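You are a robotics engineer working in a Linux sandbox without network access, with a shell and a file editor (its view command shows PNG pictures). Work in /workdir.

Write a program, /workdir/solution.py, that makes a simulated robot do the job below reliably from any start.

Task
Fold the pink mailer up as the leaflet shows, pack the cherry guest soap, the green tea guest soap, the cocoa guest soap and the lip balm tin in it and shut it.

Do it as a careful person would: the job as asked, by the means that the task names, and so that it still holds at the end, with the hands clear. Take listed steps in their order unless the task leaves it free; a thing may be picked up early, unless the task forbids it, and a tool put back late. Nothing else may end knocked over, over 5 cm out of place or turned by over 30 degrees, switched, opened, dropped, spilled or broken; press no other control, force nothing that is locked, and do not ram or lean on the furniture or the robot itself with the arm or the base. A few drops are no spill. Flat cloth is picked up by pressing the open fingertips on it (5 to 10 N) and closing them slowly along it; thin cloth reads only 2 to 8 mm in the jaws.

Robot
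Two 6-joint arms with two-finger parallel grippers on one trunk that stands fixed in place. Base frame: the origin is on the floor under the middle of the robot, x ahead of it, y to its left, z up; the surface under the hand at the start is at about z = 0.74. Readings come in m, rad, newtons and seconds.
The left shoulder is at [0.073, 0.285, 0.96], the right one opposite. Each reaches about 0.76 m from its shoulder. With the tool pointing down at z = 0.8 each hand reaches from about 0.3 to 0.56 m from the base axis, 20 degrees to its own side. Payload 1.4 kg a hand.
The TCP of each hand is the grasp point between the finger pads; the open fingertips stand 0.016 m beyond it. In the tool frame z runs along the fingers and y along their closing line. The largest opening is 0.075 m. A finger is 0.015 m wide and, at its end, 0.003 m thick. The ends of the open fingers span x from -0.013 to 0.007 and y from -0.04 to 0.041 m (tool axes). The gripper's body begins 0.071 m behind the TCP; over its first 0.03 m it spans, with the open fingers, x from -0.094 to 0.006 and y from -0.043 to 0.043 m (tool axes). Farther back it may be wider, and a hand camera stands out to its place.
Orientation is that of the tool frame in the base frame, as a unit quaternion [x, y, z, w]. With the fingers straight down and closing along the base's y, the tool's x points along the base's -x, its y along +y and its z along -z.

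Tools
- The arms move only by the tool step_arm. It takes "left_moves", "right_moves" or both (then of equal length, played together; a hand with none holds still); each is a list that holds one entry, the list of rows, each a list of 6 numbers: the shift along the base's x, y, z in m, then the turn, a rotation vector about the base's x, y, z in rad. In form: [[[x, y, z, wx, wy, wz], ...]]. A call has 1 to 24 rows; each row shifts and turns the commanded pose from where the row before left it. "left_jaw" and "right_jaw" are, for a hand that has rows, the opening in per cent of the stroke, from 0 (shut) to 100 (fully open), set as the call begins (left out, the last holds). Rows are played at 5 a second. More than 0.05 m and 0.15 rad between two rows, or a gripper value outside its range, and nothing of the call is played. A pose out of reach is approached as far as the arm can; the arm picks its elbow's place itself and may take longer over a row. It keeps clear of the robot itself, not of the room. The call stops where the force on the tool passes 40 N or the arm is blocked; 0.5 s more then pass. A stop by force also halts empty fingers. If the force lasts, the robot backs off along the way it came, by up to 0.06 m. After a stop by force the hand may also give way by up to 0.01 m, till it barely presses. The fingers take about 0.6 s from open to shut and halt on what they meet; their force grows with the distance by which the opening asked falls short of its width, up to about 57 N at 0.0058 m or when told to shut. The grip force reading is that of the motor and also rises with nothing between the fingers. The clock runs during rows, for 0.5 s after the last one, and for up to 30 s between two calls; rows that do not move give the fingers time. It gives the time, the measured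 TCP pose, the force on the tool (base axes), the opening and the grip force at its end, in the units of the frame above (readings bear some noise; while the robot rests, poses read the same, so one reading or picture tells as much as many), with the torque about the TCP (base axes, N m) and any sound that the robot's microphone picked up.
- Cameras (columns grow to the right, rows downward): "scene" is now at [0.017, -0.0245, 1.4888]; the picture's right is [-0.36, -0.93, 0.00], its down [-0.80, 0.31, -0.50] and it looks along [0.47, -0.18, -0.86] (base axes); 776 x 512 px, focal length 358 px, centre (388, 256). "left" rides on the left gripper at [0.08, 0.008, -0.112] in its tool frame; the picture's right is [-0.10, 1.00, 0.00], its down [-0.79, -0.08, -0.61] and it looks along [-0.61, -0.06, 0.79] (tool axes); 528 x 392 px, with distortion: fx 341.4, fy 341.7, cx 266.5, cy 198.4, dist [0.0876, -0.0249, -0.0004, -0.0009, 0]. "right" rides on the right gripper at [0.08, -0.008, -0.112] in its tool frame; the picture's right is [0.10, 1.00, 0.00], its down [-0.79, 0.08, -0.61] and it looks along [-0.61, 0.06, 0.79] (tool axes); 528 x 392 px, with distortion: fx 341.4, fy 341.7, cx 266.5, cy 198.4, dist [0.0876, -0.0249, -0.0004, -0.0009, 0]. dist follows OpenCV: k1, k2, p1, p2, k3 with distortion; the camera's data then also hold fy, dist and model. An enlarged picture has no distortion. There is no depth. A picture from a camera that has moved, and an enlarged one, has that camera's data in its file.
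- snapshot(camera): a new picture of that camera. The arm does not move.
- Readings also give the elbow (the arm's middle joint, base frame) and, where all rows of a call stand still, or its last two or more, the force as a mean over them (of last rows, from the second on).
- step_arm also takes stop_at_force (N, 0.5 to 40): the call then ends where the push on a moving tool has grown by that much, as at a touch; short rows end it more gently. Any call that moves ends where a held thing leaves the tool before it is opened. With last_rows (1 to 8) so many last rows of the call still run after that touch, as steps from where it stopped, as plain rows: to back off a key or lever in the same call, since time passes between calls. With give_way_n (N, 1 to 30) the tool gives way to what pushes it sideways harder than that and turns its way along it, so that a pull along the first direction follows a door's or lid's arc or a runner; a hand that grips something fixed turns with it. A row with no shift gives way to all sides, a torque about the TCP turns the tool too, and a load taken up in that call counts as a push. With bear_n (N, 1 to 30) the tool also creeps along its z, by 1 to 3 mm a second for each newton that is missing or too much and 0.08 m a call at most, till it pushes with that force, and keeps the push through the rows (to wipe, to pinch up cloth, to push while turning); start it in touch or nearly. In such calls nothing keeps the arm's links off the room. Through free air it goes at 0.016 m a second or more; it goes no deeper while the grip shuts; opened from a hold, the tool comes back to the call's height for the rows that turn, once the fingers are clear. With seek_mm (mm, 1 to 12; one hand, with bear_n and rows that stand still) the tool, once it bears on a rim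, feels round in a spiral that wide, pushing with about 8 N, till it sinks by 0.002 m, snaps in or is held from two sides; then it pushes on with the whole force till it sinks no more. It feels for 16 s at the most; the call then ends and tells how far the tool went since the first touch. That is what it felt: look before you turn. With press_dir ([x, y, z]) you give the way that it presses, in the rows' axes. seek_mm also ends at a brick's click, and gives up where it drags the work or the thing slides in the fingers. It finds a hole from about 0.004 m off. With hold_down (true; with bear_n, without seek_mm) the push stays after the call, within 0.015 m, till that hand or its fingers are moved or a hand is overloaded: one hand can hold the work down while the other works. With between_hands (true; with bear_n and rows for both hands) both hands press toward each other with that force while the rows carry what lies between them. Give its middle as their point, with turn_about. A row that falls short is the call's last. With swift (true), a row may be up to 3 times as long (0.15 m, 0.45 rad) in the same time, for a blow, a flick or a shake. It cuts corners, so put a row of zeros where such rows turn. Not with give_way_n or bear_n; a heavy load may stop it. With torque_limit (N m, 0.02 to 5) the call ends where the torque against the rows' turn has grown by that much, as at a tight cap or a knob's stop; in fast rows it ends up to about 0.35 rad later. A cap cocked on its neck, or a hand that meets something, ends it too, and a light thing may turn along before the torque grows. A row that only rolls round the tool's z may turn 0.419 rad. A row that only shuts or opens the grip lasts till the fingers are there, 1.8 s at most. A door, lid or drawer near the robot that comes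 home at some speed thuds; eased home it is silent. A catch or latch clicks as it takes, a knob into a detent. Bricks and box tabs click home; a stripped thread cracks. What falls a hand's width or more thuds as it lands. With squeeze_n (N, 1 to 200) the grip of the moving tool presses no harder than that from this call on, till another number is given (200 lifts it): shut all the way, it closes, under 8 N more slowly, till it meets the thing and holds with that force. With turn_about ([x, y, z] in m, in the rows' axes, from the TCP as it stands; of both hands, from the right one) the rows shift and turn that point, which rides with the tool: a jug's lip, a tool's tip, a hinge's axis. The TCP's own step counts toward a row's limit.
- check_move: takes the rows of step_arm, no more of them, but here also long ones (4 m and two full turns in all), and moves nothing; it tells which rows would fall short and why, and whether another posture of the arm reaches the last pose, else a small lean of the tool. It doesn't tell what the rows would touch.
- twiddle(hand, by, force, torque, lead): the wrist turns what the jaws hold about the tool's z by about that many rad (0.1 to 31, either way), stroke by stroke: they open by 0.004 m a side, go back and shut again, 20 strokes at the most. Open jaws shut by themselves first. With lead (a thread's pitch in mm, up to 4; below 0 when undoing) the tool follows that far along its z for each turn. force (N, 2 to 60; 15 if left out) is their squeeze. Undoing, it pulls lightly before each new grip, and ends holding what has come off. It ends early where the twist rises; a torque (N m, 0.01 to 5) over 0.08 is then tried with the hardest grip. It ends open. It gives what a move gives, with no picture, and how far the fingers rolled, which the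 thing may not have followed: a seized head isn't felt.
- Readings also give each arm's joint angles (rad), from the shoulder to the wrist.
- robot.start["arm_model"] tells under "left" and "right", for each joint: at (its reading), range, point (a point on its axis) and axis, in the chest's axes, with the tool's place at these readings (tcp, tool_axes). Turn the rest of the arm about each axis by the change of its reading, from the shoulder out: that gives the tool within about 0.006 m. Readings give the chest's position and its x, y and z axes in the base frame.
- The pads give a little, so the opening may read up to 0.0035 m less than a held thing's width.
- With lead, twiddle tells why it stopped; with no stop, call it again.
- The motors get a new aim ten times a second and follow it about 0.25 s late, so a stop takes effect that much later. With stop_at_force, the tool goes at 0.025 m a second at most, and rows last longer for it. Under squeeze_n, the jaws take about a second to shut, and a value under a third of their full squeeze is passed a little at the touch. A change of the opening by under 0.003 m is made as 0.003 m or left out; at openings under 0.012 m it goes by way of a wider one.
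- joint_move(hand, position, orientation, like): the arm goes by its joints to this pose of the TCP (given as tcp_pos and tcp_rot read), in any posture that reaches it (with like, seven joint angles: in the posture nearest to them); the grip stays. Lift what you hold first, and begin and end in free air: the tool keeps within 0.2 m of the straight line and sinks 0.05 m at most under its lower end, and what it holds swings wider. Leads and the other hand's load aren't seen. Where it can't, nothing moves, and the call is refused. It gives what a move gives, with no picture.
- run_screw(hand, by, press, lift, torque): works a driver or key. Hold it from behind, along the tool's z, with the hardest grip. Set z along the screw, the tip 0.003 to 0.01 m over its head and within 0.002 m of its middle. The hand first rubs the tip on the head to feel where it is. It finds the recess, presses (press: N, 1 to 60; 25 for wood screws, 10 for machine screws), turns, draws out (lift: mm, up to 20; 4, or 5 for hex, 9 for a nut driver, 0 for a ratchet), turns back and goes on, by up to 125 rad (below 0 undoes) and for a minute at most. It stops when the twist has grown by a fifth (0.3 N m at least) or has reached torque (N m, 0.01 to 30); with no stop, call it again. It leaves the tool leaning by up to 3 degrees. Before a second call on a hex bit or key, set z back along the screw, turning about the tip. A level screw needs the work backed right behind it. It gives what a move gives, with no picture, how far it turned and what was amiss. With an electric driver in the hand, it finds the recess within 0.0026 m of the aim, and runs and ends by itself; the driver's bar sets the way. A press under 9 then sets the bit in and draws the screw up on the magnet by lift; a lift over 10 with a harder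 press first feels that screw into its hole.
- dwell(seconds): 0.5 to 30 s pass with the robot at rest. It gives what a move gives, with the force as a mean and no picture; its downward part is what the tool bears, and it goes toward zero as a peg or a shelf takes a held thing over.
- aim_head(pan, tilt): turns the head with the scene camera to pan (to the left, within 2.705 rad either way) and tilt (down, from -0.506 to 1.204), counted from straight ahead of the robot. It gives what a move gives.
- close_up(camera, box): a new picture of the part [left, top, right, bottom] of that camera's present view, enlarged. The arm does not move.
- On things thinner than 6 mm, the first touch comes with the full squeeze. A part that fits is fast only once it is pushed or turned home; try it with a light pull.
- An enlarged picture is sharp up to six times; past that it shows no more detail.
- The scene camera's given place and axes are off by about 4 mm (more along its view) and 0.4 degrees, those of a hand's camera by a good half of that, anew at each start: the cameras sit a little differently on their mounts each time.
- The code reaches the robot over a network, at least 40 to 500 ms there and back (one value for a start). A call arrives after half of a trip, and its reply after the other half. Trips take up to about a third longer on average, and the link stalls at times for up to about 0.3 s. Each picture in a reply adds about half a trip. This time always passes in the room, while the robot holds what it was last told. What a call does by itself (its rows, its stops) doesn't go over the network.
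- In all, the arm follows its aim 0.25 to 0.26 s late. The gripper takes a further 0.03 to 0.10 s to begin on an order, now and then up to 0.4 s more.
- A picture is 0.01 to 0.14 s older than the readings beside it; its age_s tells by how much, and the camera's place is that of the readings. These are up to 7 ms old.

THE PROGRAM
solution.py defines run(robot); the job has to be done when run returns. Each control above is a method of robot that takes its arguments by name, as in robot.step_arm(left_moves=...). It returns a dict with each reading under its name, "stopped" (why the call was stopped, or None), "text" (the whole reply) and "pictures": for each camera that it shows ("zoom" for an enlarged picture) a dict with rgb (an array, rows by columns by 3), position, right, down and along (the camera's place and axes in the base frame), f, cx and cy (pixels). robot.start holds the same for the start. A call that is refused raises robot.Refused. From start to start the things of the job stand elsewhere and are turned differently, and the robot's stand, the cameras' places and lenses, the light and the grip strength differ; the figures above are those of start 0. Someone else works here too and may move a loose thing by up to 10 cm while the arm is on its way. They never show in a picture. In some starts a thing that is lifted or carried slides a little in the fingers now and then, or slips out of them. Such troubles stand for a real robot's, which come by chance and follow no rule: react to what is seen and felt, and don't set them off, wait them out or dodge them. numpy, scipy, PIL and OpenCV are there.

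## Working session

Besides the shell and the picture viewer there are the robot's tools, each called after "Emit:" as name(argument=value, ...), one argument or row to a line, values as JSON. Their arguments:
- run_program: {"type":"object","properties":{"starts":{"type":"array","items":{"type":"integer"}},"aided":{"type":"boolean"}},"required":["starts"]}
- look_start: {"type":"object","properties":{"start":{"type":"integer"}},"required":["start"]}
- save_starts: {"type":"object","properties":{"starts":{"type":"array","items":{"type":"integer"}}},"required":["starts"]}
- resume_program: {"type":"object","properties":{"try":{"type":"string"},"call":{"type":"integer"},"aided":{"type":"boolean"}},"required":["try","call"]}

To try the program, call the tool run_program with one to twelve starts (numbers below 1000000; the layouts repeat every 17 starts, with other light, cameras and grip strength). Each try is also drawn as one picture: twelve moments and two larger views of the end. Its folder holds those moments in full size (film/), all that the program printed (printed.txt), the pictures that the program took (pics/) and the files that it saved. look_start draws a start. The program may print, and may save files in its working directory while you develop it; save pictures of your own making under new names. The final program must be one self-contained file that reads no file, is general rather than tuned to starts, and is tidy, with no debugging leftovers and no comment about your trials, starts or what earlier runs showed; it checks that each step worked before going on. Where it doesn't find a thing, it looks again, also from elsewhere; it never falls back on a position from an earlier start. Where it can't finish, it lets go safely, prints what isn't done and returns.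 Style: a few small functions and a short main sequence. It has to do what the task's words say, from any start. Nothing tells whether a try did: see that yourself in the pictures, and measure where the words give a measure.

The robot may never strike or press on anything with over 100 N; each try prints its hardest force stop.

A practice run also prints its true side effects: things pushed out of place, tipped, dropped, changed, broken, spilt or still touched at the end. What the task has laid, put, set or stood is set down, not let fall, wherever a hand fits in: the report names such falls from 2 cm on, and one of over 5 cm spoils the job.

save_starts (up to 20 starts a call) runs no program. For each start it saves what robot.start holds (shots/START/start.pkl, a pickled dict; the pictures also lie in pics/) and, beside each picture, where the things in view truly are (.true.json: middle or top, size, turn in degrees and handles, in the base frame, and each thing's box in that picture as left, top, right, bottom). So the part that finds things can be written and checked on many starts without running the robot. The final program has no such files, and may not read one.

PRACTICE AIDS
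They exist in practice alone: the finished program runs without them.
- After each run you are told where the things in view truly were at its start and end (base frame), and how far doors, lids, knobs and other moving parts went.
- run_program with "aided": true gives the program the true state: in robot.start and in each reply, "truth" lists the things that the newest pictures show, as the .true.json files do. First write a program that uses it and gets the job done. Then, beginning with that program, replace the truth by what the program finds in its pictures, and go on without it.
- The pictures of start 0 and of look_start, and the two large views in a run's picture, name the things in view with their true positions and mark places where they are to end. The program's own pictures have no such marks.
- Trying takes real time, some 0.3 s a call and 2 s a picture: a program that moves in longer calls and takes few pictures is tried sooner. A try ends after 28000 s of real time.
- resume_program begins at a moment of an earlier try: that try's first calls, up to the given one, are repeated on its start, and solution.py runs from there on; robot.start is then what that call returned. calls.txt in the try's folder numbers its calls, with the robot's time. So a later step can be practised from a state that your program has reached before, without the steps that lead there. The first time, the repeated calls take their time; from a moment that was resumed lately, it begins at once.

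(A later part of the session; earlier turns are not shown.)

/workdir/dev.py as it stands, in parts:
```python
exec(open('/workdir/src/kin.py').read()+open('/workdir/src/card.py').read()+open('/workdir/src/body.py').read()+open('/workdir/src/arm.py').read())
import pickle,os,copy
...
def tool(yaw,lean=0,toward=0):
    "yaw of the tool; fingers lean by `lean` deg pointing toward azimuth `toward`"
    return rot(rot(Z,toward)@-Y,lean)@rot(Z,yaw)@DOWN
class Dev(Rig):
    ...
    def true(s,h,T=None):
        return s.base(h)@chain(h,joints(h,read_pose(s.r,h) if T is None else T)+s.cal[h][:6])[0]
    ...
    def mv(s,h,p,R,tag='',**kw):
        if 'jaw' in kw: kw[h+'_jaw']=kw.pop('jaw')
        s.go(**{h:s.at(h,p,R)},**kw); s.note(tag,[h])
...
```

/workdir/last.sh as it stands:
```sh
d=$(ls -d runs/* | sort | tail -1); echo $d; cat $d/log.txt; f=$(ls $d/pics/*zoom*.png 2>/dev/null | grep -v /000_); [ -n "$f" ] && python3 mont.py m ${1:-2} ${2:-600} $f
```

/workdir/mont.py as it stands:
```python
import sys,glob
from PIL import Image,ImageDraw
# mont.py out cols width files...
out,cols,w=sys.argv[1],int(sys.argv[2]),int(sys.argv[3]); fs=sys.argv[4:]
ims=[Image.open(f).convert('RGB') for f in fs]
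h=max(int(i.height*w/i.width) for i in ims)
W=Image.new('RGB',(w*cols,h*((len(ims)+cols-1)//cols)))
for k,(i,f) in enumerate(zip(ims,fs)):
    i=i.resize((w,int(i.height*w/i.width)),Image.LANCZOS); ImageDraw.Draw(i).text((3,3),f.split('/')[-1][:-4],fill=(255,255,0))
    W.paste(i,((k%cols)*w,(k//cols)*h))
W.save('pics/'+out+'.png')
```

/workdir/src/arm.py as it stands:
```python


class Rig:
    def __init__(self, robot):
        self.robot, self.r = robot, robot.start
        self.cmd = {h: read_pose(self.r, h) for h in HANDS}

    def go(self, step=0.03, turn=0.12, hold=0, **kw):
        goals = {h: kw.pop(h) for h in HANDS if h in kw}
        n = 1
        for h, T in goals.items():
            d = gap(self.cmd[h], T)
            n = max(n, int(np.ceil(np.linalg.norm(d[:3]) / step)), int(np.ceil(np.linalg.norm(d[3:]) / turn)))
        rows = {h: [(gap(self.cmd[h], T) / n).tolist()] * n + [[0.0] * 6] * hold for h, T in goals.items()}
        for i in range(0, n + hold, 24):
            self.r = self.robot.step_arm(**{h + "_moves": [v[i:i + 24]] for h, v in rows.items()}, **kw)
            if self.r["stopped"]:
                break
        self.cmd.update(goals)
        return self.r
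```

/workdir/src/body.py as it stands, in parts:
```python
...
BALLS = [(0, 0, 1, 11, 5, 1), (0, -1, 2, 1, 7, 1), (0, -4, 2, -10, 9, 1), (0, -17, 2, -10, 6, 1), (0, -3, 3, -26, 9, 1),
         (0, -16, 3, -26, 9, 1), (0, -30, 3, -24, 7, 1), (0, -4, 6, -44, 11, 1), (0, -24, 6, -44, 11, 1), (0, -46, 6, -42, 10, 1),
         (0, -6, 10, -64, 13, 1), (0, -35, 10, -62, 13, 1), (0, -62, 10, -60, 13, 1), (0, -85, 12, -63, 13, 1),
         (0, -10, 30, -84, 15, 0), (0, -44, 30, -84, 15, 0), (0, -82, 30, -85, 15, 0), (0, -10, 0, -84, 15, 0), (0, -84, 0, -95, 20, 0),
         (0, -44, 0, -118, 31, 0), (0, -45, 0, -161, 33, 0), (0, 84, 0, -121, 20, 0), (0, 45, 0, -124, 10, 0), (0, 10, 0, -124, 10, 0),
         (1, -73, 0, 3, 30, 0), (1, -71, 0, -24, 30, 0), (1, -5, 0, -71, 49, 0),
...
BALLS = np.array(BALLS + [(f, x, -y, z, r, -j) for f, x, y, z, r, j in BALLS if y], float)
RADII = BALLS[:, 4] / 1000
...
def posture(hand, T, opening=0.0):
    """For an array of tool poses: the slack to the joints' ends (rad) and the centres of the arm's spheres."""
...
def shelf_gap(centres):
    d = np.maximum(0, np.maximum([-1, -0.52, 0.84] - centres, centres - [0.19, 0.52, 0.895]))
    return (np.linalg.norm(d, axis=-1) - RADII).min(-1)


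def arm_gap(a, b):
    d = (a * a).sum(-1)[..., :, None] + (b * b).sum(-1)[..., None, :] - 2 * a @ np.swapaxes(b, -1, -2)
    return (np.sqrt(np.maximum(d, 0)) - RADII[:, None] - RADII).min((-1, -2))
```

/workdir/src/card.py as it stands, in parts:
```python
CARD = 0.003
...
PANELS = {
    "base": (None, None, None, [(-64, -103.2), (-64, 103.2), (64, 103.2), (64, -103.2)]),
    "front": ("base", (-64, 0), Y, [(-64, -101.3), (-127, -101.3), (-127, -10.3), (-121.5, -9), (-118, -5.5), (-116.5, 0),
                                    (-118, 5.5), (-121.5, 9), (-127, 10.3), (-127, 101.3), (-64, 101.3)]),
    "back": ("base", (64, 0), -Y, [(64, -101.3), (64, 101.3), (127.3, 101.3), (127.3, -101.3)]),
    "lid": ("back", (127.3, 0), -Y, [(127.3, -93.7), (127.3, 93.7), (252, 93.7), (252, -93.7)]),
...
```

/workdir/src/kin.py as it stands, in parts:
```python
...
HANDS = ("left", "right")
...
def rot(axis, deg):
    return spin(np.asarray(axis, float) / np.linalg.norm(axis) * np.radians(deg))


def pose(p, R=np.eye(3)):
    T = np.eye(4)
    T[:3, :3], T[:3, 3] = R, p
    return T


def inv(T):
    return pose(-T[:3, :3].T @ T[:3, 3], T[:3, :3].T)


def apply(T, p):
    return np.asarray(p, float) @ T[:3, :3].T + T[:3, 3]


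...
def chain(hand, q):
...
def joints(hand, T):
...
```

Emit:
resume_program(
  try="runs/018_start14",
  call=24,
  aided=true,
)

```text
start 14: the program ran to its end; ended at 45 s after 25 calls; force stops 0; side effects: mailer is still touched; picture: runs/019_start14/film.png
truly, at the start (base frame, m): pink mailer middle [0.412, -0.109, 0.741], turned -109.0 degrees; cherry guest soap middle [0.509, 0.232, 0.757], turned 64.0 degrees; pink mailer inside top [0.416, -0.11, 0.743], turned -109.0 degrees; green tea guest soap middle [0.419, 0.276, 0.757], turned 64.0 degrees; cocoa guest soap middle [0.371, -0.4, 0.757], turned -90.0 degrees; lip balm tin middle [0.471, -0.4, 0.757], turned -90.0 degrees; pink mailer right outer wall middle [0.367, -0.236, 0.741], turned to 0.0 degrees (shut 90.0, open 0.0); pink mailer right wall top middle [0.356, -0.269, 0.741], turned to 0.0 degrees (shut 90.0, open 0.0); pink mailer right inner wall middle [0.344, -0.302, 0.741], turned to 0.0 degrees (shut 90.0, open 0.0); pink mailer right back ear middle [0.458, -0.261, 0.741], turned to 0.0 degrees (shut 90.0, open 0.0); pink mailer right front ear middle [0.28, -0.199, 0.741], turned to -0.0 degrees (shut 90.0, open 0.0); sample board middle [0.421, -0.4, 0.744], turned -90.0 degrees; pink mailer back wall middle [0.502, -0.14, 0.741], turned to -0.0 degrees (shut 90.0, open 0.0); pink mailer front wall middle [0.322, -0.077, 0.741], turned to 0.0 degrees (shut 90.0, open 0.0); pink mailer right lid wing middle [0.554, -0.281, 0.741], turned to 0.0 degrees (shut 90.0, open 0.0); pink mailer left front ear middle [0.365, 0.044, 0.741], turned to -0.0 degrees (shut 90.0, open 0.0)
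truly, at the end (base frame, m): pink mailer middle [0.432, -0.115, 0.741], turned -99.0 degrees; cherry guest soap middle [0.509, 0.232, 0.757], turned 64.0 degrees; pink mailer inside top [0.436, -0.115, 0.743], turned -99.0 degrees; green tea guest soap middle [0.419, 0.276, 0.757], turned 64.0 degrees; cocoa guest soap middle [0.371, -0.4, 0.757], turned -90.0 degrees; lip balm tin middle [0.471, -0.4, 0.757], turned -90.0 degrees; pink mailer left outer wall middle [0.452, 0.019, 0.742], turned to 0.0 degrees (shut 90.0, open 0.0); pink mailer left wall top middle [0.458, 0.053, 0.742], turned to 0.0 degrees (shut 90.0, open 0.0); pink mailer left front ear middle [0.359, 0.026, 0.75], turned to 0.1 degrees (shut 90.0, open 0.0); pink mailer left back ear middle [0.545, -0.001, 0.742], turned to 0.0 degrees (shut 90.0, open 0.0); pink mailer front wall middle [0.339, -0.101, 0.75], turned to 16.4 degrees (shut 90.0, open 0.0); pink mailer back wall middle [0.527, -0.129, 0.742], turned to 0.0 degrees (shut 90.0, open 0.0); pink mailer left inner wall middle [0.463, 0.087, 0.742], turned to 0.0 degrees (shut 90.0, open 0.0); pink mailer right front ear middle [0.321, -0.228, 0.75], turned to 0.0 degrees (shut 90.0, open 0.0); pink mailer right outer wall middle [0.412, -0.248, 0.742], turned to 0.0 degrees (shut 90.0, open 0.0); pink mailer left lid wing middle [0.638, -0.029, 0.742], turned to 0.0 degrees (shut 90.0, open 0.0)
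truly, parts that move: pink mailer right outer wall turns from 90 (shut) to 0 (open) degrees: 0 at the start, 0 to 0 on the way, 0 at the end; pink mailer right wall top turns from 90 (shut) to 0 (open) degrees: 0 at the start, 0 to 0 on the way, 0 at the end; pink mailer right inner wall turns from 90 (shut) to 0 (open) degrees: 0 at the start, 0 to 0 on the way, 0 at the end; pink mailer right back ear turns from 90 (shut) to 0 (open) degrees: 0 at the start, 0 to 0 on the way, 0 at the end; pink mailer right front ear turns from 90 (shut) to 0 (open) degrees: -0 at the start, -0 to -0 on the way, 0 at the end; pink mailer back wall turns from 90 (shut) to 0 (open) degrees: -0 at the start, -0 to -0 on the way, 0 at the end; pink mailer front wall turns from 90 (shut) to 0 (open) degrees: 0 at the start, 0 to 39.8 on the way, 16.4 at the end; pink mailer right lid wing turns from 90 (shut) to 0 (open) degrees: 0 at the start, 0 to 0 on the way, 0 at the end
```

```bash
cd /workdir; sed -i 's/\*\.png 2/*zoom*.png 2/' last.sh; sh last.sh
```

```text
runs/019_start14
25  r[-141.2  -49.7   13.5] F=14.7 M[0.412, -0.109, 0.741]-109.0,0
26  P[ 0.6  0.1 -2.5] r[-136.7  -53.3    4.6] F=14.7
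27  P[ 0.5  0.3 -2.5] r[-134.2  -50.6    4.3] F=14.7
28 a15 [-124.7  -48.8    5.2] [ 3.9  0.  -1. ] P[ 2.9 -0.1 -1.3] r[-123.7  -49.6    5.7] F=14.8 M[0.413, -0.109, 0.741]-109.0,0
     F=14.8 [0.413, -0.109, 0.741] -109.0 0
30 a25 [-120.9  -48.8   15.6] [4.3 0.  1.3] P[ 2.6 -0.1  4.2] r[-121.9  -48.4   11.8] F=19.9 M[0.414, -0.11, 0.741]-108.0,0
     F=19.9 [0.414, -0.11, 0.741] -108.0 0
32 a35 [-115.4  -48.8   25.1] [3.9 0.  0.9] P[ 2.3 -0.2  5. ] r[-118.1  -49.3   20.2] F=28 M[0.416, -0.11, 0.741]-107.0,0
     F=28 [0.416, -0.11, 0.741] -107.0 0
34 a50 [-104.3  -48.8   37.2] [3.4 0.  0.7] P[2.6 0.1 3.7] r[-114.5  -48.3   29.7] F=36.6 M[0.42, -0.112, 0.741]-105.0,0
     F=36.6 [0.42, -0.112, 0.741] -105.0 0
36 a65 [-90.5 -48.8  46. ] [3.  0.  0.7] P[2.4 0.7 5.5] r[-112.3  -48.7   36.8] F=39.8 M[0.43, -0.114, 0.741]-100.0,0
     F=39.8 [0.43, -0.114, 0.741] -100.0 0
38 a80 [-76.1 -50.   50.1] [3.  0.  0.5] P[0.8 0.2 0.5] r[-66.8 -44.6  51.9] F=16.4 M[0.432, -0.115, 0.741]-99.0,0
     F=16.4 [0.432, -0.115, 0.741] -99.0 0
40 a95 [-63.1 -50.   51.6] [ 3.   0.  -0.3] P[-0.3  0.3  1.5] r[-47.3 -47.7  58.3] F=16.4
     F=16.4 [0.432, -0.115, 0.741] -99.0 0
42 a105 [-54.4 -50.   50.7] [ 2.9  0.  -0.8] P[-0.1  0.3 -0.1] r[-39.6 -47.2  57.9] F=16.4
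     F=16.4 [0.432, -0.115, 0.741] -99.0 0
44 a115 [-46.  -50.   48.3] [ 2.7  0.  -1.3] P[ 0.3  0.3 -1.4] r[-31.4 -46.8  54.9] F=16.4
     F=16.4 [0.432, -0.115, 0.741] -99.0 0
     F=16.4 [0.432, -0.115, 0.741] -99.0 0
47  r[-96.6 -48.2  59. ] F=16.4
48  r[-122.7  -52.9   94.5] F=16.4
     F=16.4 [0.432, -0.115, 0.741] -99.0 0
```

```bash
cd /workdir
cat > src/world.py <<'E'


def frames(M, angles):
    """Where each panel's part of the flat drawing (m) lies in the room, for creases at these angles."""
    out = {}
    for name, (parent, at, axis, _) in PANELS.items():
        if parent is None:
            out[name] = M
        else:
            p, R = np.array([at[0] / 1000, at[1] / 1000, CARD / 2]), rot(axis, angles.get(name, 0.0))
            out[name] = out[parent] @ pose(p - R @ p, R)
    return out


def slab(outline, low, high):
    """The bounding planes (rows of normal and offset) of a convex prism; always eight sides, then its two faces."""
    hull = cv2.convexHull(np.float32(outline), clockwise=False)
    hull = cv2.approxPolyDP(hull, 0.002, True)[:, 0].astype(float)
    d = np.roll(hull, -1, 0) - hull
    n = np.c_[d[:, 1], -d[:, 0]] / np.linalg.norm(d, axis=1)[:, None]
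    sides = np.c_[n, np.zeros(len(n)), -(n @ np.array(outline).T).max(1)]
    return np.r_[sides[np.arange(8) % len(sides)], [[0, 0, -1, low], [0, 0, 1, -high]]]


SLABS = {name: slab(np.array(p[3]) / 1000, 0, CARD) for name, p in PANELS.items()}


def solids(M, angles, skip=()):
    return [SLABS[name] @ inv(T) for name, T in frames(M, angles).items() if name not in skip]


def solid_gap(centres, radii, planes):
    """The least distance between the spheres and the prisms."""
    planes = np.float32(planes)
    d = np.float32(centres).reshape(-1, 3) @ planes[..., :3].reshape(-1, 3).T + planes[..., 3].ravel()
    d = d.reshape(centres.shape[:-1] + planes.shape[:2])
    return (np.hypot(np.maximum(d[..., :8].max(-1), 0), np.maximum(d[..., 8:].max(-1), 0)).min(-1) - radii).min(-1)
E
python3 - <<'E'
s=open('/workdir/dev.py').read()
s=s.replace("+open('/workdir/src/arm.py').read())","+open('/workdir/src/world.py').read()+open('/workdir/src/arm.py').read())")
s+='''
NM={'F':'front','B':'back','LID':'lid','lo':'left outer','lt':'left top','li':'left inner','ro':'right outer','rt':'right top','ri':'right inner','lfe':'left front ear','rfe':'right front ear','lbe':'left back ear','rbe':'right back ear','lw':'left wing','rw':'right wing'}
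GRID=[(y,l,t) for l in range(0,91,10) for t in (range(0,360,20) if l else [0]) for y in range(0,360,15)]
GR=np.array([tool(*k) for k in GRID])
FING=BALLS[:,5]!=0
LOWF=FING&(BALLS[:,3]>-30)
def _angles(s,**kw): return {NM.get(k,k.split()[-1]):v for k,v in {**s.ang,**kw}.items()}
def _pt(s,name,p,**kw): return apply(frames(np.eye(4),s.angles(**kw))[NM.get(name,name)],np.array(p)/1e3)*1e3
def _room(s,h,P,R,opening=0,ang={},other=True,skip=()):
    "margins (slack deg, shelf, table, card, arm mm) for tip places P and box-frame orientations R"
    T=np.zeros(R.shape[:-2]+(4,4)); T[...,3,3]=1; T[...,:3,:3]=R; T[...,:3,3]=np.array(P)/1e3-R[...,2]*.016
    T=s.M@T
    sl,c=posture(h,T,opening)
    o=[k for k in HANDS if k!=h][0]
    co=posture(o,s.true(o),s.r[o+'_width'])[1]
    return np.stack([np.degrees(sl),shelf_gap(c)*1e3,((c[...,2]-RADII)[...,~LOWF].min(-1)-.74)*1e3,solid_gap(c[...,~LOWF,:],RADII[~LOWF],solids(s.M,s.angles(**ang),[NM.get(k,k) for k in skip]))*1e3,arm_gap(c,co)*1e3 if other else sl*0+99],-1)
def _pick(s,h,keys,pref=None,opening=0,other=True,skip=(),cands=None):
    "keys: (tip, angles[, turn])"
    R=GR if cands is None else np.array([tool(*k) if not hasattr(k,'shape') else k for k in cands])
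    sc=np.zeros(len(R)) if pref is None else pref(R)
    idx=np.nonzero(sc>-50)[0]; m=np.full((len(idx),5),999.)
    for k in keys:
        P=k[0](R[idx]) if callable(k[0]) else k[0]
        m=np.minimum(m,s.room(h,P,(k[2] if len(k)>2 else np.eye(3))@R[idx],opening,k[1],other,skip))
    v=np.minimum(m/[12,25,15,12,30],1).min(1)*10+sc[idx]+np.minimum(m/[30,50,30,30,60],1).sum(1)*.3
    i=v.argmax(); print('   pick',h,GRID[idx[i]] if cands is None else idx[i],m[i],file=s.log,flush=True)
    return R[idx[i]]
for k in 'angles pt room pick'.split(): setattr(Dev,k,globals()['_'+k])
def _pinch(s,h,A,d,R0,tilt,w=63,N=20,S=10,look=True):
    "A: tip place of inner finger (2d), d: unit direction toward the edge"
    d=np.array([*d,0.]); ax=np.cross(d,Z); A=np.array([*A,3.])
    def at(a,w,dz=0,back=0): Rt=rot(ax,a); return A+Rt@d*w/2-d*back+[0,0,dz],Rt@R0
    s.mv(h,*at(-2.5,w,50),jaw=100); s.servo(h,*at(-2.5,w,10),n=3)
    s.ff(h,*at(-2.5,w,0),[0,0,-6]); s.press(h,[0,0,-N],q=(joints(h,s.at(h,*at(-2.5,w)))))
    if look: s.look(at(0,w)[0],60)
    s.press(h,[0,0,-N],'close',q=(joints(h,s.at(h,*at(-2.5,w)))),jaw=(w-1)/.75,hold=3,squeeze_n=200)
    s.press(h,[0,0,-N],'close',q=(joints(h,s.at(h,*at(-2.5,w)))),jaw=0,squeeze_n=S,hold=4)
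    w2=s.r[h+'_width']*1e3
    for a in np.linspace(0,tilt,4)[1:]:
        p,R=at(a,w2); q=joints(h,s.at(h,p,R)); T,P,axs=chain(h,q)
        pa=apply(T,[0,0,.016])-s.M[:3,:3]@(rot(ax,a)@d)*w2/2e3
        s.goq(h,q+(np.cross(axs,pa-P)@[0,0,-N]+axs@(s.M[:3,:3]@ax)*.2)/K,f'tilt{a:.0f}',turn=.1)
    if look: s.look(at(0,w)[0],90)
    s.mv(h,*at(tilt,w2,3),'open',jaw=100,hold=2); 
    p,R=at(tilt,w2,10); s.mv(h,p-R[:,2]*25,R,'off')
Dev.pinch=_pinch
'''
open('/workdir/dev.py','w').write(s)
E
cat > solution.py <<'E'
exec(open('/workdir/dev.py').read())
def run(robot):
    g=Dev(robot,14,('007_start14',1))
    A=np.array([57,-112]); w=68; tilt=55
    c=[rot(X,l)@tool(y) for l in range(-30,31,10) for y in (90,-90)]
    keys=[(np.r_[A,3]+rot(-Y,a)@X*w/2,{'B':a},rot(-Y,a)) for a in (0,tilt/2,tilt)]
    R0=g.pick('right',keys,lambda R:R[:,2,2]*-3,.07,cands=c)
    g.pinch('right',A,(1,0),R0,tilt,w)
    g.look()
E
```

```text
(no output)
```

Emit:
resume_program(
  try="runs/007_start14",
  call=1,
  aided=true,
)

```text
start 14: the program ran to its end; ended at 24 s after 16 calls; force stops 0; side effects: none; picture: runs/020_start14/film.png
truly, at the start (base frame, m): pink mailer middle [0.412, -0.109, 0.741], turned -109.0 degrees; cherry guest soap middle [0.509, 0.232, 0.757], turned 64.0 degrees; pink mailer inside top [0.416, -0.11, 0.743], turned -109.0 degrees; green tea guest soap middle [0.419, 0.276, 0.757], turned 64.0 degrees; cocoa guest soap middle [0.371, -0.4, 0.757], turned -90.0 degrees; lip balm tin middle [0.471, -0.4, 0.757], turned -90.0 degrees; pink mailer right outer wall middle [0.367, -0.236, 0.741], turned to 0.0 degrees (shut 90.0, open 0.0); pink mailer right wall top middle [0.356, -0.269, 0.741], turned to 0.0 degrees (shut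 90.0, open 0.0); pink mailer right inner wall middle [0.344, -0.302, 0.741], turned to 0.0 degrees (shut 90.0, open 0.0); pink mailer right back ear middle [0.458, -0.261, 0.741], turned to 0.0 degrees (shut 90.0, open 0.0); pink mailer right front ear middle [0.28, -0.199, 0.741], turned to -0.0 degrees (shut 90.0, open 0.0); sample board middle [0.421, -0.4, 0.744], turned -90.0 degrees; pink mailer back wall middle [0.502, -0.14, 0.741], turned to -0.0 degrees (shut 90.0, open 0.0); pink mailer front wall middle [0.322, -0.077, 0.741], turned to 0.0 degrees (shut 90.0, open 0.0); pink mailer right lid wing middle [0.554, -0.281, 0.741], turned to 0.0 degrees (shut 90.0, open 0.0); pink mailer left front ear middle [0.365, 0.044, 0.741], turned to -0.0 degrees (shut 90.0, open 0.0)
truly, at the end (base frame, m): pink mailer middle [0.416, -0.111, 0.741], turned -108.0 degrees; cherry guest soap middle [0.509, 0.232, 0.757], turned 64.0 degrees; pink mailer inside top [0.42, -0.112, 0.743], turned -108.0 degrees; green tea guest soap middle [0.419, 0.276, 0.757], turned 64.0 degrees; cocoa guest soap middle [0.371, -0.4, 0.757], turned -90.0 degrees; lip balm tin middle [0.471, -0.4, 0.757], turned -90.0 degrees; pink mailer right back ear middle [0.465, -0.263, 0.742], turned to 0.8 degrees (shut 90.0, open 0.0); pink mailer right outer wall middle [0.373, -0.239, 0.742], turned to 0.0 degrees (shut 90.0, open 0.0); pink mailer right wall top middle [0.362, -0.272, 0.742], turned to 0.0 degrees (shut 90.0, open 0.0); pink mailer right inner wall middle [0.351, -0.305, 0.742], turned to -0.0 degrees (shut 90.0, open 0.0); pink mailer back wall middle [0.507, -0.141, 0.742], turned to 0.2 degrees (shut 90.0, open 0.0); pink mailer right front ear middle [0.286, -0.203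, 0.742], turned to 0.0 degrees (shut 90.0, open 0.0); pink mailer right lid wing middle [0.56, -0.281, 0.742], turned to 1.4 degrees (shut 90.0, open 0.0); sample board middle [0.421, -0.4, 0.744], turned -90.0 degrees; pink mailer front wall middle [0.326, -0.081, 0.742], turned to 0.0 degrees (shut 90.0, open 0.0); pink mailer lid middle [0.596, -0.171, 0.742], turned to -0.2 degrees (shut 90.0, open 0.0)
truly, parts that move: pink mailer right outer wall turns from 90 (shut) to 0 (open) degrees: 0 at the start, 0 to 0 on the way, 0 at the end; pink mailer right wall top turns from 90 (shut) to 0 (open) degrees: 0 at the start, 0 to 0 on the way, 0 at the end; pink mailer right inner wall turns from 90 (shut) to 0 (open) degrees: 0 at the start, 0 to 0 on the way, -0 at the end; pink mailer right back ear turns from 90 (shut) to 0 (open) degrees: 0 at the start, 0 to 0.8 on the way, 0.8 at the end; pink mailer right front ear turns from 90 (shut) to 0 (open) degrees: -0 at the start, -0 to -0 on the way, 0 at the end; pink mailer back wall turns from 90 (shut) to 0 (open) degrees: -0 at the start, -0 to 0.3 on the way, 0.2 at the end; pink mailer front wall turns from 90 (shut) to 0 (open) degrees: 0 at the start, 0 to 0 on the way, 0 at the end; pink mailer right lid wing turns from 90 (shut) to 0 (open) degrees: 0 at the start, 0 to 1.4 on the way, 1.4 at the end
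```

```bash
cd /workdir; sh last.sh 3 500
```

```text
runs/020_start14
   pick right 6 [ 34.7  50.   20.5  17.5 147.4]
2  r[  91.1 -115.6   55.4] w75.0/0  M[0.412, -0.109, 0.741]-109.0,0
3  P[-0.1  0.  -1.5] r[  92.3 -109.1   16.4] w75.0/0 
4  P[-0.1  0.  -1. ] r[  89.4 -111.4    9.7] w75.0/0 
5  P[-0.   0.1 -0.4] r[  89.8 -112.3    9.4] w75.0/0 
6  P[-0.1 -0.1 -5.4] r[  91.2 -111.5   -0.3] w74.8/0 
7 press P[ -0.1  -0.1 -19. ] r[  90.7 -111.1   -1.4] w74.5/0 
      [0.412, -0.109, 0.741] -109.0 0
9 close P[ -0.2  -0.  -18.7] r[  91.4 -111.3   -1.6] w68.5/12  M[0.412, -0.109, 0.742]-109.0,0
10 close P[ -0.2  -0.  -18.7] r[  91.5 -111.2   -1.6] w68.5/10 
11 tilt18 P[  2.5  -0.5 -15.5] r[  80.2 -111.8    7.4] w47.5/0 rbe=0.8 rw=1.4 M[0.414, -0.11, 0.742]-109.0,0
12 tilt37 P[  1.9  -1.2 -14.7] r[  67.6 -111.8    7.6] w23.4/0 rbe=0.8 rw=1.4 M[0.415, -0.111, 0.742]-109.0,0
13 tilt55 P[-1.3 -1.  -8.3] r[  56.4 -113.7    2.7] rbe=0.8 rw=1.4 M[0.416, -0.111, 0.742]-108.0,0
     rbe=0.8 rw=1.4 [0.416, -0.111, 0.742] -108.0 0
15 open r[  78.9 -112.6   36.2] w75.0/0 rbe=0.8 rw=1.4 M[0.416, -0.111, 0.741]-108.0,0
16 off r[  59.4 -107.9   52.2] w75.0/0 rbe=0.8 rw=1.4
     rbe=0.8 rw=1.4 [0.416, -0.111, 0.741] -108.0 0
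```

View /workdir/pics/m.png

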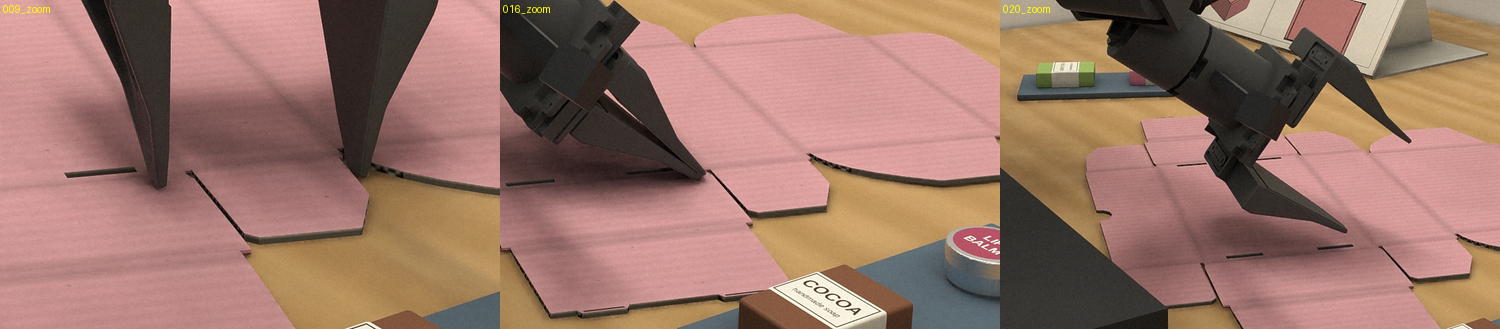

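```bash
cd /workdir; cat > solution.py <<'E'
exec(open('/workdir/dev.py').read())
def run(robot):
    s=g=Dev(robot,14,('020_start14',8)); h='right'
    A=np.array([57,-112,3.]); w=68; tilt=55; N=20; d=X; ax=-Y; R0=tool(90)
    R0=[rot(X,l)@tool(y) for l in range(-30,31,10) for y in (90,-90)][6]
    def at(a,w,dz=0,back=0): Rt=rot(ax,a); return A+Rt@d*w/2-d*back+[0,0,dz],Rt@R0
    g.look((126,-112,3),25)
    s.press(h,[0,0,-N],'close',q=(joints(h,s.at(h,*at(-2.5,w)))),jaw=60/.75,hold=3,squeeze_n=200)
    g.look((126,-112,3),25)
    s.press(h,[0,0,-N],'close',q=(joints(h,s.at(h,*at(-2.5,w)))),jaw=0,squeeze_n=12,hold=4)
    w2=s.r[h+'_width']*1e3
    for a in (0,3,8,16,30,45,55):
        p,R=at(a,w2); q=joints(h,s.at(h,p,R)); T,P,axs=chain(h,q)
        pa=apply(T,[0,0,.016])-s.M[:3,:3]@(rot(ax,a)@d)*w2/2e3
        s.goq(h,q+(np.cross(axs,pa-P)@[0,0,-N]+axs@(s.M[:3,:3]@ax)*.2)/K,f'tilt{a:.0f}',turn=.1)
        if a in(0,3,8): g.look((126,-112,3),25)
    g.look()
E
```

```text
(no output)
```

Emit:
resume_program(
  try="runs/020_start14",
  call=8,
  aided=true,
)

```text
start 14: the program ran to its end; ended at 22 s after 15 calls; force stops 0; side effects: mailer right side is still touched; picture: runs/021_start14/film.png
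truly, at the start (base frame, m): pink mailer middle [0.412, -0.109, 0.741], turned -109.0 degrees; cherry guest soap middle [0.509, 0.232, 0.757], turned 64.0 degrees; pink mailer inside top [0.416, -0.11, 0.743], turned -109.0 degrees; green tea guest soap middle [0.419, 0.276, 0.757], turned 64.0 degrees; cocoa guest soap middle [0.371, -0.4, 0.757], turned -90.0 degrees; lip balm tin middle [0.471, -0.4, 0.757], turned -90.0 degrees; pink mailer right outer wall middle [0.367, -0.236, 0.741], turned to 0.0 degrees (shut 90.0, open 0.0); pink mailer right wall top middle [0.356, -0.269, 0.741], turned to 0.0 degrees (shut 90.0, open 0.0); pink mailer right inner wall middle [0.344, -0.302, 0.741], turned to 0.0 degrees (shut 90.0, open 0.0); pink mailer right back ear middle [0.458, -0.261, 0.741], turned to 0.0 degrees (shut 90.0, open 0.0); pink mailer right front ear middle [0.28, -0.199, 0.741], turned to -0.0 degrees (shut 90.0, open 0.0); sample board middle [0.421, -0.4, 0.744], turned -90.0 degrees; pink mailer back wall middle [0.502, -0.14, 0.741], turned to -0.0 degrees (shut 90.0, open 0.0); pink mailer front wall middle [0.322, -0.077, 0.741], turned to 0.0 degrees (shut 90.0, open 0.0); pink mailer right lid wing middle [0.554, -0.281, 0.741], turned to 0.0 degrees (shut 90.0, open 0.0); pink mailer left front ear middle [0.365, 0.044, 0.741], turned to -0.0 degrees (shut 90.0, open 0.0)
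truly, at the end (base frame, m): pink mailer middle [0.41, -0.109, 0.742], turned -110.0 degrees; pink mailer inside top [0.414, -0.111, 0.743], turned -110.0 degrees; green tea guest soap middle [0.419, 0.276, 0.757], turned 64.0 degrees; cocoa guest soap middle [0.371, -0.4, 0.757], turned -90.0 degrees; lip balm tin middle [0.471, -0.4, 0.757], turned -90.0 degrees; pink mailer right back ear middle [0.455, -0.262, 0.742], turned to 0.0 degrees (shut 90.0, open 0.0); pink mailer right outer wall middle [0.364, -0.236, 0.741], turned to -0.0 degrees (shut 90.0, open 0.0); pink mailer right wall top middle [0.352, -0.269, 0.742], turned to 0.1 degrees (shut 90.0, open 0.0); pink mailer right inner wall middle [0.34, -0.301, 0.742], turned to 0.0 degrees (shut 90.0, open 0.0); pink mailer back wall middle [0.5, -0.142, 0.742], turned to 0.0 degrees (shut 90.0, open 0.0); pink mailer right lid wing middle [0.55, -0.283, 0.742], turned to 0.6 degrees (shut 90.0, open 0.0); pink mailer right front ear middle [0.278, -0.198, 0.742], turned to 0.1 degrees (shut 90.0, open 0.0); sample board middle [0.421, -0.4, 0.744], turned -90.0 degrees; pink mailer lid middle [0.588, -0.174, 0.742], turned to -0.0 degrees (shut 90.0, open 0.0); pink mailer front wall middle [0.321, -0.077, 0.742], turned to 0.1 degrees (shut 90.0, open 0.0); pink mailer left back ear middle [0.543, -0.021, 0.742], turned to 0.0 degrees (shut 90.0, open 0.0)
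truly, parts that move: pink mailer right outer wall turns from 90 (shut) to 0 (open) degrees: 0 at the start, 0 to 0 on the way, -0 at the end; pink mailer right wall top turns from 90 (shut) to 0 (open) degrees: 0 at the start, 0 to 0.1 on the way, 0.1 at the end; pink mailer right inner wall turns from 90 (shut) to 0 (open) degrees: 0 at the start, 0 to 0 on the way, 0 at the end; pink mailer right back ear turns from 90 (shut) to 0 (open) degrees: 0 at the start, 0 to 1.2 on the way, 0 at the end; pink mailer right front ear turns from 90 (shut) to 0 (open) degrees: -0 at the start, -0 to 0.1 on the way, 0.1 at the end; pink mailer back wall turns from 90 (shut) to 0 (open) degrees: -0 at the start, -0 to 6.6 on the way, 0 at the end; pink mailer front wall turns from 90 (shut) to 0 (open) degrees: 0 at the start, 0 to 0.1 on the way, 0.1 at the end; pink mailer right lid wing turns from 90 (shut) to 0 (open) degrees: 0 at the start, 0 to 0.6 on the way, 0.6 at the end
```

```bash
cd /workdir; sh last.sh 3 500
```

```text
runs/021_start14
      [0.412, -0.109, 0.741] -109.0 0
10 close P[ -0.2  -0.  -18.4] r[  95.1 -111.1   -1.3] w61.1/8  M[0.41, -0.108, 0.742]-109.0,0
      [0.41, -0.108, 0.742] -109.0 0
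12 close P[ -0.3  -0.  -19.3] r[  94.8 -110.7   -1.2] w61.1/9 
13 tilt0 P[  2.6  -0.1 -18.6] r[  95.4 -110.     0.5] w61.1/8 B=3.7
     B=3.7 [0.41, -0.108, 0.742] -109.0 0
15 tilt3 P[  2.5  -0.2 -17.5] r[  94.9 -110.1    2.2] w60.9/7 rbe=0.6 B=6.6
     rbe=0.6 B=6.6 [0.41, -0.108, 0.742] -109.0 0
17 tilt8 P[  2.5  -0.2 -17.3] r[  84.3 -111.8    2.5] w31.6/0 rbe=1.2 rw=0.6 M[0.412, -0.108, 0.742]-109.0,0
     rbe=1.2 rw=0.6 [0.412, -0.109, 0.742] -109.0 0
19 tilt16 P[  2.8  -0.7 -16.6] r[  71.1 -112.5    0.5] w4.5/0 rw=0.6 M[0.414, -0.11, 0.742]-108.0,0
20 tilt30 P[  1.5  -0.8 -14. ] r[  68.1 -111.6    0.2] rw=0.6 M[0.415, -0.111, 0.742]-108.0,0
21 tilt45 P[-2.2 -0.6 -7.7] r[  67.3 -110.8    0.6] rw=0.6 M[0.413, -0.111, 0.742]-109.0,0
22 tilt55 P[-3.4 -0.7 -7.7] r[  65.  -113.9    0.5] rw=0.6 M[0.41, -0.109, 0.742]-110.0,0
     rw=0.6 [0.41, -0.109, 0.742] -110.0 0
```

View /workdir/pics/m.png

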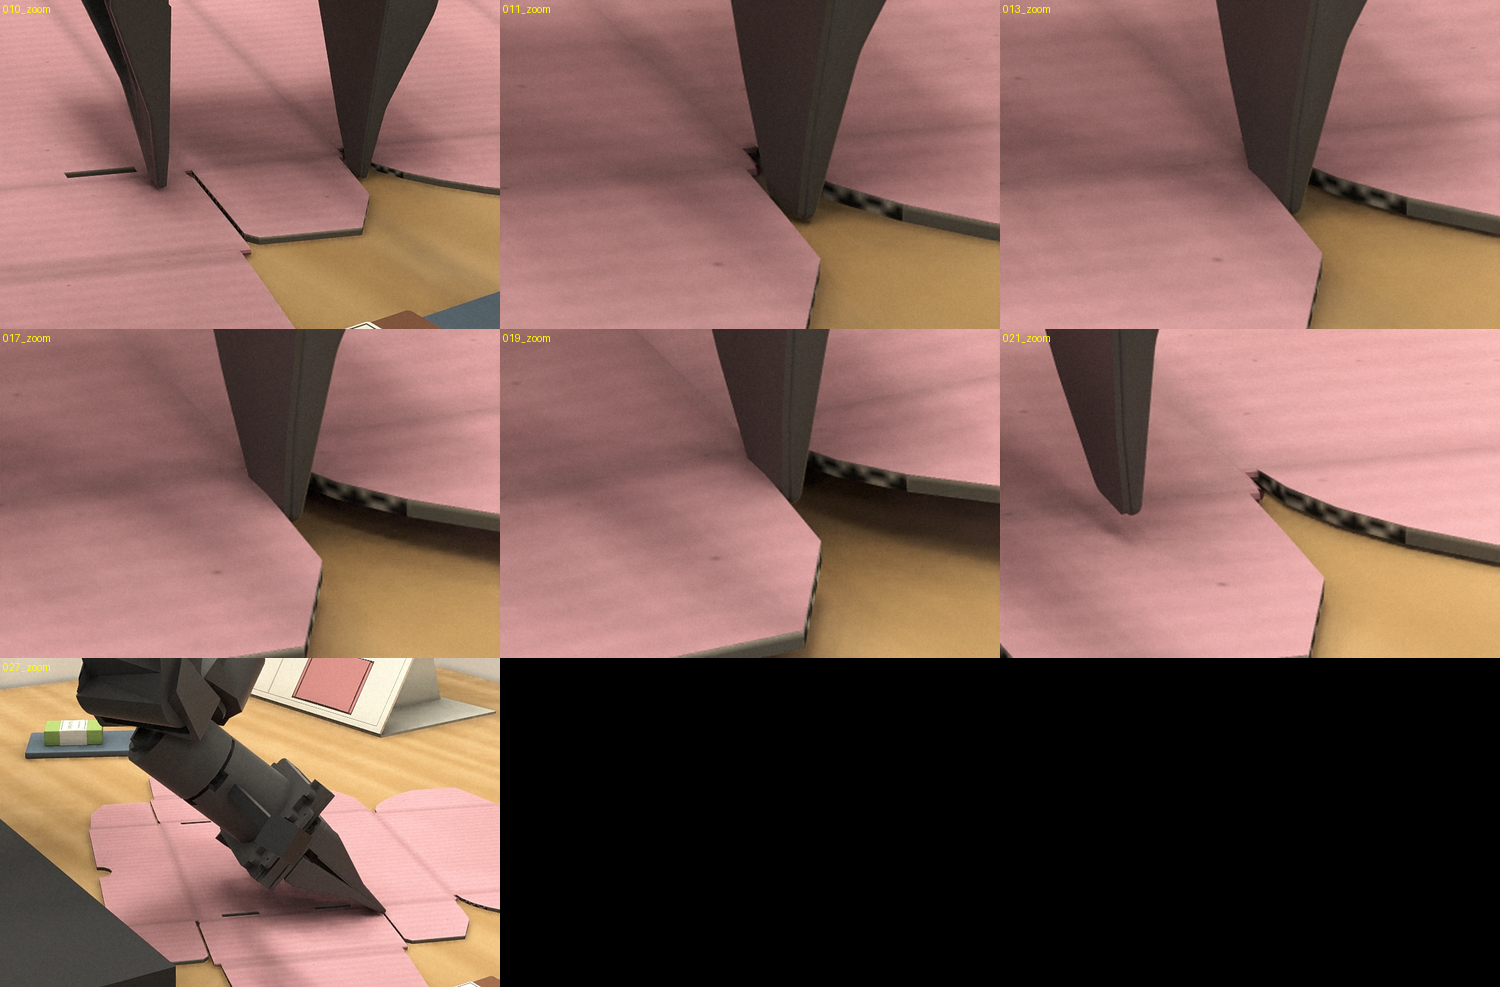

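```bash
cd /workdir; cat > solution.py <<'E'
exec(open('/workdir/dev.py').read())
def run(robot):
    s=g=Dev(robot,14,('020_start14',8)); h='right'
    A=np.array([57,-112,3.]); w=68; tilt=55; N=28; d=X; ax=-Y; R0=tool(90)
    R0=[rot(X,l)@tool(y) for l in range(-30,31,10) for y in (90,-90)][6]
    def at(a,w,dz=0,back=0): Rt=rot(ax,a); return A+Rt@d*w/2-d*back+[0,0,dz],Rt@R0
    s.press(h,[0,0,-N],'close',q=(joints(h,s.at(h,*at(-2.5,w)))),jaw=0,squeeze_n=16,hold=8)
    s.press(h,[0,0,-N],'close',q=(joints(h,s.at(h,*at(-2.5,w)))),hold=4)
    w2=s.r[h+'_width']*1e3
    for a in (3,8,16,30,45,55):
        p,R=at(a,w2); q=joints(h,s.at(h,p,R)); T,P,axs=chain(h,q)
        pa=apply(T,[0,0,.016])-s.M[:3,:3]@(rot(ax,a)@d)*w2/2e3
        s.goq(h,q+(np.cross(axs,pa-P)@[0,0,-N]+axs@(s.M[:3,:3]@ax)*.2)/K,f'tilt{a:.0f}',turn=.1)
        if a in(16,30): g.look((126,-112,20),45)
    g.look()
    s.mv(h,*at(tilt,w2,3),'open',jaw=100,hold=2); 
    p,R=at(tilt,w2,10); s.mv(h,p-R[:,2]*25,R,'off')
    g.look()
E
```

```text
(no output)
```

Emit:
resume_program(
  try="runs/020_start14",
  call=8,
  aided=true,
)

```text
start 14: the program ran to its end; ended at 24 s after 14 calls; force stops 0; side effects: none; picture: runs/022_start14/film.png
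truly, at the start (base frame, m): pink mailer middle [0.412, -0.109, 0.741], turned -109.0 degrees; cherry guest soap middle [0.509, 0.232, 0.757], turned 64.0 degrees; pink mailer inside top [0.416, -0.11, 0.743], turned -109.0 degrees; green tea guest soap middle [0.419, 0.276, 0.757], turned 64.0 degrees; cocoa guest soap middle [0.371, -0.4, 0.757], turned -90.0 degrees; lip balm tin middle [0.471, -0.4, 0.757], turned -90.0 degrees; pink mailer right outer wall middle [0.367, -0.236, 0.741], turned to 0.0 degrees (shut 90.0, open 0.0); pink mailer right wall top middle [0.356, -0.269, 0.741], turned to 0.0 degrees (shut 90.0, open 0.0); pink mailer right inner wall middle [0.344, -0.302, 0.741], turned to 0.0 degrees (shut 90.0, open 0.0); pink mailer right back ear middle [0.458, -0.261, 0.741], turned to 0.0 degrees (shut 90.0, open 0.0); pink mailer right front ear middle [0.28, -0.199, 0.741], turned to -0.0 degrees (shut 90.0, open 0.0); sample board middle [0.421, -0.4, 0.744], turned -90.0 degrees; pink mailer back wall middle [0.502, -0.14, 0.741], turned to -0.0 degrees (shut 90.0, open 0.0); pink mailer front wall middle [0.322, -0.077, 0.741], turned to 0.0 degrees (shut 90.0, open 0.0); pink mailer right lid wing middle [0.554, -0.281, 0.741], turned to 0.0 degrees (shut 90.0, open 0.0); pink mailer left front ear middle [0.365, 0.044, 0.741], turned to -0.0 degrees (shut 90.0, open 0.0)
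truly, at the end (base frame, m): pink mailer middle [0.416, -0.112, 0.741], turned -109.0 degrees; cherry guest soap middle [0.509, 0.232, 0.757], turned 64.0 degrees; pink mailer inside top [0.42, -0.113, 0.743], turned -109.0 degrees; green tea guest soap middle [0.419, 0.276, 0.757], turned 64.0 degrees; cocoa guest soap middle [0.371, -0.4, 0.757], turned -90.0 degrees; lip balm tin middle [0.471, -0.4, 0.757], turned -90.0 degrees; pink mailer right outer wall middle [0.372, -0.239, 0.742], turned to 0.0 degrees (shut 90.0, open 0.0); pink mailer right back ear middle [0.463, -0.264, 0.742], turned to 0.6 degrees (shut 90.0, open 0.0); pink mailer right wall top middle [0.361, -0.272, 0.742], turned to 0.1 degrees (shut 90.0, open 0.0); pink mailer right inner wall middle [0.35, -0.305, 0.742], turned to 0.0 degrees (shut 90.0, open 0.0); pink mailer back wall middle [0.506, -0.143, 0.742], turned to 0.1 degrees (shut 90.0, open 0.0); pink mailer right front ear middle [0.285, -0.203, 0.742], turned to 0.1 degrees (shut 90.0, open 0.0); pink mailer right lid wing middle [0.559, -0.283, 0.742], turned to 0.0 degrees (shut 90.0, open 0.0); sample board middle [0.421, -0.4, 0.744], turned -90.0 degrees; pink mailer front wall middle [0.326, -0.081, 0.742], turned to 0.0 degrees (shut 90.0, open 0.0); pink mailer lid middle [0.595, -0.173, 0.742], turned to -0.1 degrees (shut 90.0, open 0.0)
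truly, parts that move: pink mailer right outer wall turns from 90 (shut) to 0 (open) degrees: 0 at the start, 0 to 0 on the way, 0 at the end; pink mailer right wall top turns from 90 (shut) to 0 (open) degrees: 0 at the start, 0 to 0.1 on the way, 0.1 at the end; pink mailer right inner wall turns from 90 (shut) to 0 (open) degrees: 0 at the start, 0 to 0 on the way, 0 at the end; pink mailer right back ear turns from 90 (shut) to 0 (open) degrees: 0 at the start, 0 to 2.8 on the way, 0.6 at the end; pink mailer right front ear turns from 90 (shut) to 0 (open) degrees: -0 at the start, -0 to 0.1 on the way, 0.1 at the end; pink mailer back wall turns from 90 (shut) to 0 (open) degrees: -0 at the start, -0 to 11 on the way, 0.1 at the end; pink mailer front wall turns from 90 (shut) to 0 (open) degrees: 0 at the start, 0 to 0 on the way, 0 at the end; pink mailer right lid wing turns from 90 (shut) to 0 (open) degrees: 0 at the start, 0 to 0 on the way, 0 at the end
```

```bash
cd /workdir; sh last.sh 3 400
```

```text
runs/022_start14
9 close P[ -0.2  -0.1 -27.1] r[  89.9 -111.3   -2.3] w69.4/12  M[0.413, -0.109, 0.742]-109.0,0
10 close P[ -0.2   0.  -26.6] r[  90.4 -111.5   -2.3] w68.5/16 
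11 tilt3 P[  4.3  -0.3 -26.3] r[  91.1 -111.5    1.1] w68.4/14 rbe=0.8 B=5.9
12 tilt8 P[  4.1  -0.5 -24.9] r[  89.7 -110.8    4. ] w68.1/12 rbe=2.8 B=11
13 tilt16 P[  4.1  -0.9 -24.9] r[  75.7 -111.7    4.4] w38.7/0 rbe=0.6 M[0.414, -0.11, 0.742]-109.0,0
     rbe=0.6 [0.414, -0.11, 0.742] -109.0 0
15 tilt30 P[  4.3  -1.5 -23.8] r[  61.7 -112.5    2.8] w11.4/0 rbe=0.6 M[0.416, -0.111, 0.742]-109.0,0
     rbe=0.6 [0.416, -0.111, 0.742] -109.0 0
17 tilt45 P[  2.9  -1.5 -20.4] r[  53.4 -115.7   -1. ] rbe=0.6 M[0.417, -0.112, 0.742]-109.0,0
18 tilt55 P[  1.4  -1.4 -18.1] r[  53.3 -116.2   -0.2] rbe=0.6
     rbe=0.6 [0.417, -0.112, 0.742] -109.0 0
20 open r[  77.2 -110.7   36.2] w75.0/0 rbe=0.6 M[0.416, -0.112, 0.742]-109.0,0
21 off r[  56.9 -109.3   52.1] w75.0/0 rbe=0.6 M[0.416, -0.112, 0.741]-109.0,0
     rbe=0.6 [0.416, -0.112, 0.741] -109.0 0
```

```bash
cd /workdir; cat > solution.py <<'E'
exec(open('/workdir/dev.py').read())
def run(robot):
    s=g=Dev(robot,14,('022_start14',10)); h='right'
    A=np.array([57,-112,3.]); w=68; tilt=55; N=28; d=X; ax=-Y; R0=tool(90)
    R0=[rot(X,l)@tool(y) for l in range(-30,31,10) for y in (90,-90)][6]
    def at(a,w,dz=0,back=0): Rt=rot(ax,a); return A+Rt@d*w/2-d*back+[0,0,dz],Rt@R0
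    w2=s.r[h+'_width']*1e3
    for i,a in enumerate((1,4,8,12,16,22,30,40,50)):
        p,R=at(a,w2); q=joints(h,s.at(h,p,R)); T,P,axs=chain(h,q)
        pa=apply(T,[0,0,.016])-s.M[:3,:3]@(rot(ax,a)@d)*w2/2e3
        s.goq(h,q+(np.cross(axs,pa-P)@[0,0,-N]+axs@(s.M[:3,:3]@ax)*.2)/K,f'tilt{a:.0f}',turn=.1,jaw=0,squeeze_n=16.5+i%2,hold=2)
    g.look()
    s.mv(h,*at(tilt,w2,3),'open',jaw=100,hold=2); 
    p,R=at(tilt,w2,10); s.mv(h,p-R[:,2]*25,R,'off')
    g.look()
E
```

```text
(no output)
```

Emit:
resume_program(
  try="runs/022_start14",
  call=10,
  aided=true,
)

```text
start 14: the program ran to its end; ended at 29 s after 13 calls; force stops 0; side effects: none; picture: runs/023_start14/film.png
truly, at the start (base frame, m): pink mailer middle [0.412, -0.109, 0.741], turned -109.0 degrees; cherry guest soap middle [0.509, 0.232, 0.757], turned 64.0 degrees; pink mailer inside top [0.416, -0.11, 0.743], turned -109.0 degrees; green tea guest soap middle [0.419, 0.276, 0.757], turned 64.0 degrees; cocoa guest soap middle [0.371, -0.4, 0.757], turned -90.0 degrees; lip balm tin middle [0.471, -0.4, 0.757], turned -90.0 degrees; pink mailer right outer wall middle [0.367, -0.236, 0.741], turned to 0.0 degrees (shut 90.0, open 0.0); pink mailer right wall top middle [0.356, -0.269, 0.741], turned to 0.0 degrees (shut 90.0, open 0.0); pink mailer right inner wall middle [0.344, -0.302, 0.741], turned to 0.0 degrees (shut 90.0, open 0.0); pink mailer right back ear middle [0.458, -0.261, 0.741], turned to 0.0 degrees (shut 90.0, open 0.0); pink mailer right front ear middle [0.28, -0.199, 0.741], turned to -0.0 degrees (shut 90.0, open 0.0); sample board middle [0.421, -0.4, 0.744], turned -90.0 degrees; pink mailer back wall middle [0.502, -0.14, 0.741],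 turned to -0.0 degrees (shut 90.0, open 0.0); pink mailer front wall middle [0.322, -0.077, 0.741], turned to 0.0 degrees (shut 90.0, open 0.0); pink mailer right lid wing middle [0.554, -0.281, 0.741], turned to 0.0 degrees (shut 90.0, open 0.0); pink mailer left front ear middle [0.365, 0.044, 0.741], turned to -0.0 degrees (shut 90.0, open 0.0)
truly, at the end (base frame, m): pink mailer middle [0.416, -0.112, 0.742], turned -109.0 degrees; cherry guest soap middle [0.509, 0.232, 0.757], turned 64.0 degrees; pink mailer inside top [0.42, -0.113, 0.743], turned -109.0 degrees; green tea guest soap middle [0.419, 0.276, 0.757], turned 64.0 degrees; cocoa guest soap middle [0.371, -0.4, 0.757], turned -90.0 degrees; lip balm tin middle [0.471, -0.4, 0.757], turned -90.0 degrees; pink mailer right outer wall middle [0.371, -0.239, 0.742], turned to -0.0 degrees (shut 90.0, open 0.0); pink mailer right back ear middle [0.462, -0.264, 0.742], turned to 0.6 degrees (shut 90.0, open 0.0); pink mailer right wall top middle [0.36, -0.272, 0.742], turned to 0.1 degrees (shut 90.0, open 0.0); pink mailer right inner wall middle [0.348, -0.304, 0.742], turned to 0.0 degrees (shut 90.0, open 0.0); pink mailer back wall middle [0.506, -0.143, 0.742], turned to 0.0 degrees (shut 90.0, open 0.0); pink mailer right front ear middle [0.285, -0.202, 0.742], turned to 0.1 degrees (shut 90.0, open 0.0); pink mailer right lid wing middle [0.558, -0.284, 0.742], turned to 0.3 degrees (shut 90.0, open 0.0); sample board middle [0.421, -0.4, 0.744], turned -90.0 degrees; pink mailer front wall middle [0.326, -0.08, 0.741], turned to 0.0 degrees (shut 90.0, open 0.0); pink mailer lid middle [0.595, -0.174, 0.742], turned to -0.1 degrees (shut 90.0, open 0.0)
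truly, parts that move: pink mailer right outer wall turns from 90 (shut) to 0 (open) degrees: 0 at the start, 0 to 0 on the way, -0 at the end; pink mailer right wall top turns from 90 (shut) to 0 (open) degrees: 0 at the start, 0 to 0.1 on the way, 0.1 at the end; pink mailer right inner wall turns from 90 (shut) to 0 (open) degrees: 0 at the start, 0 to 0 on the way, 0 at the end; pink mailer right back ear turns from 90 (shut) to 0 (open) degrees: 0 at the start, 0 to 2.4 on the way, 0.6 at the end; pink mailer right front ear turns from 90 (shut) to 0 (open) degrees: -0 at the start, -0 to 0.1 on the way, 0.1 at the end; pink mailer back wall turns from 90 (shut) to 0 (open) degrees: -0 at the start, -0 to 11 on the way, 0 at the end; pink mailer front wall turns from 90 (shut) to 0 (open) degrees: 0 at the start, 0 to 0 on the way, 0 at the end; pink mailer right lid wing turns from 90 (shut) to 0 (open) degrees: 0 at the start, 0 to 0.3 on the way, 0.3 at the end
```

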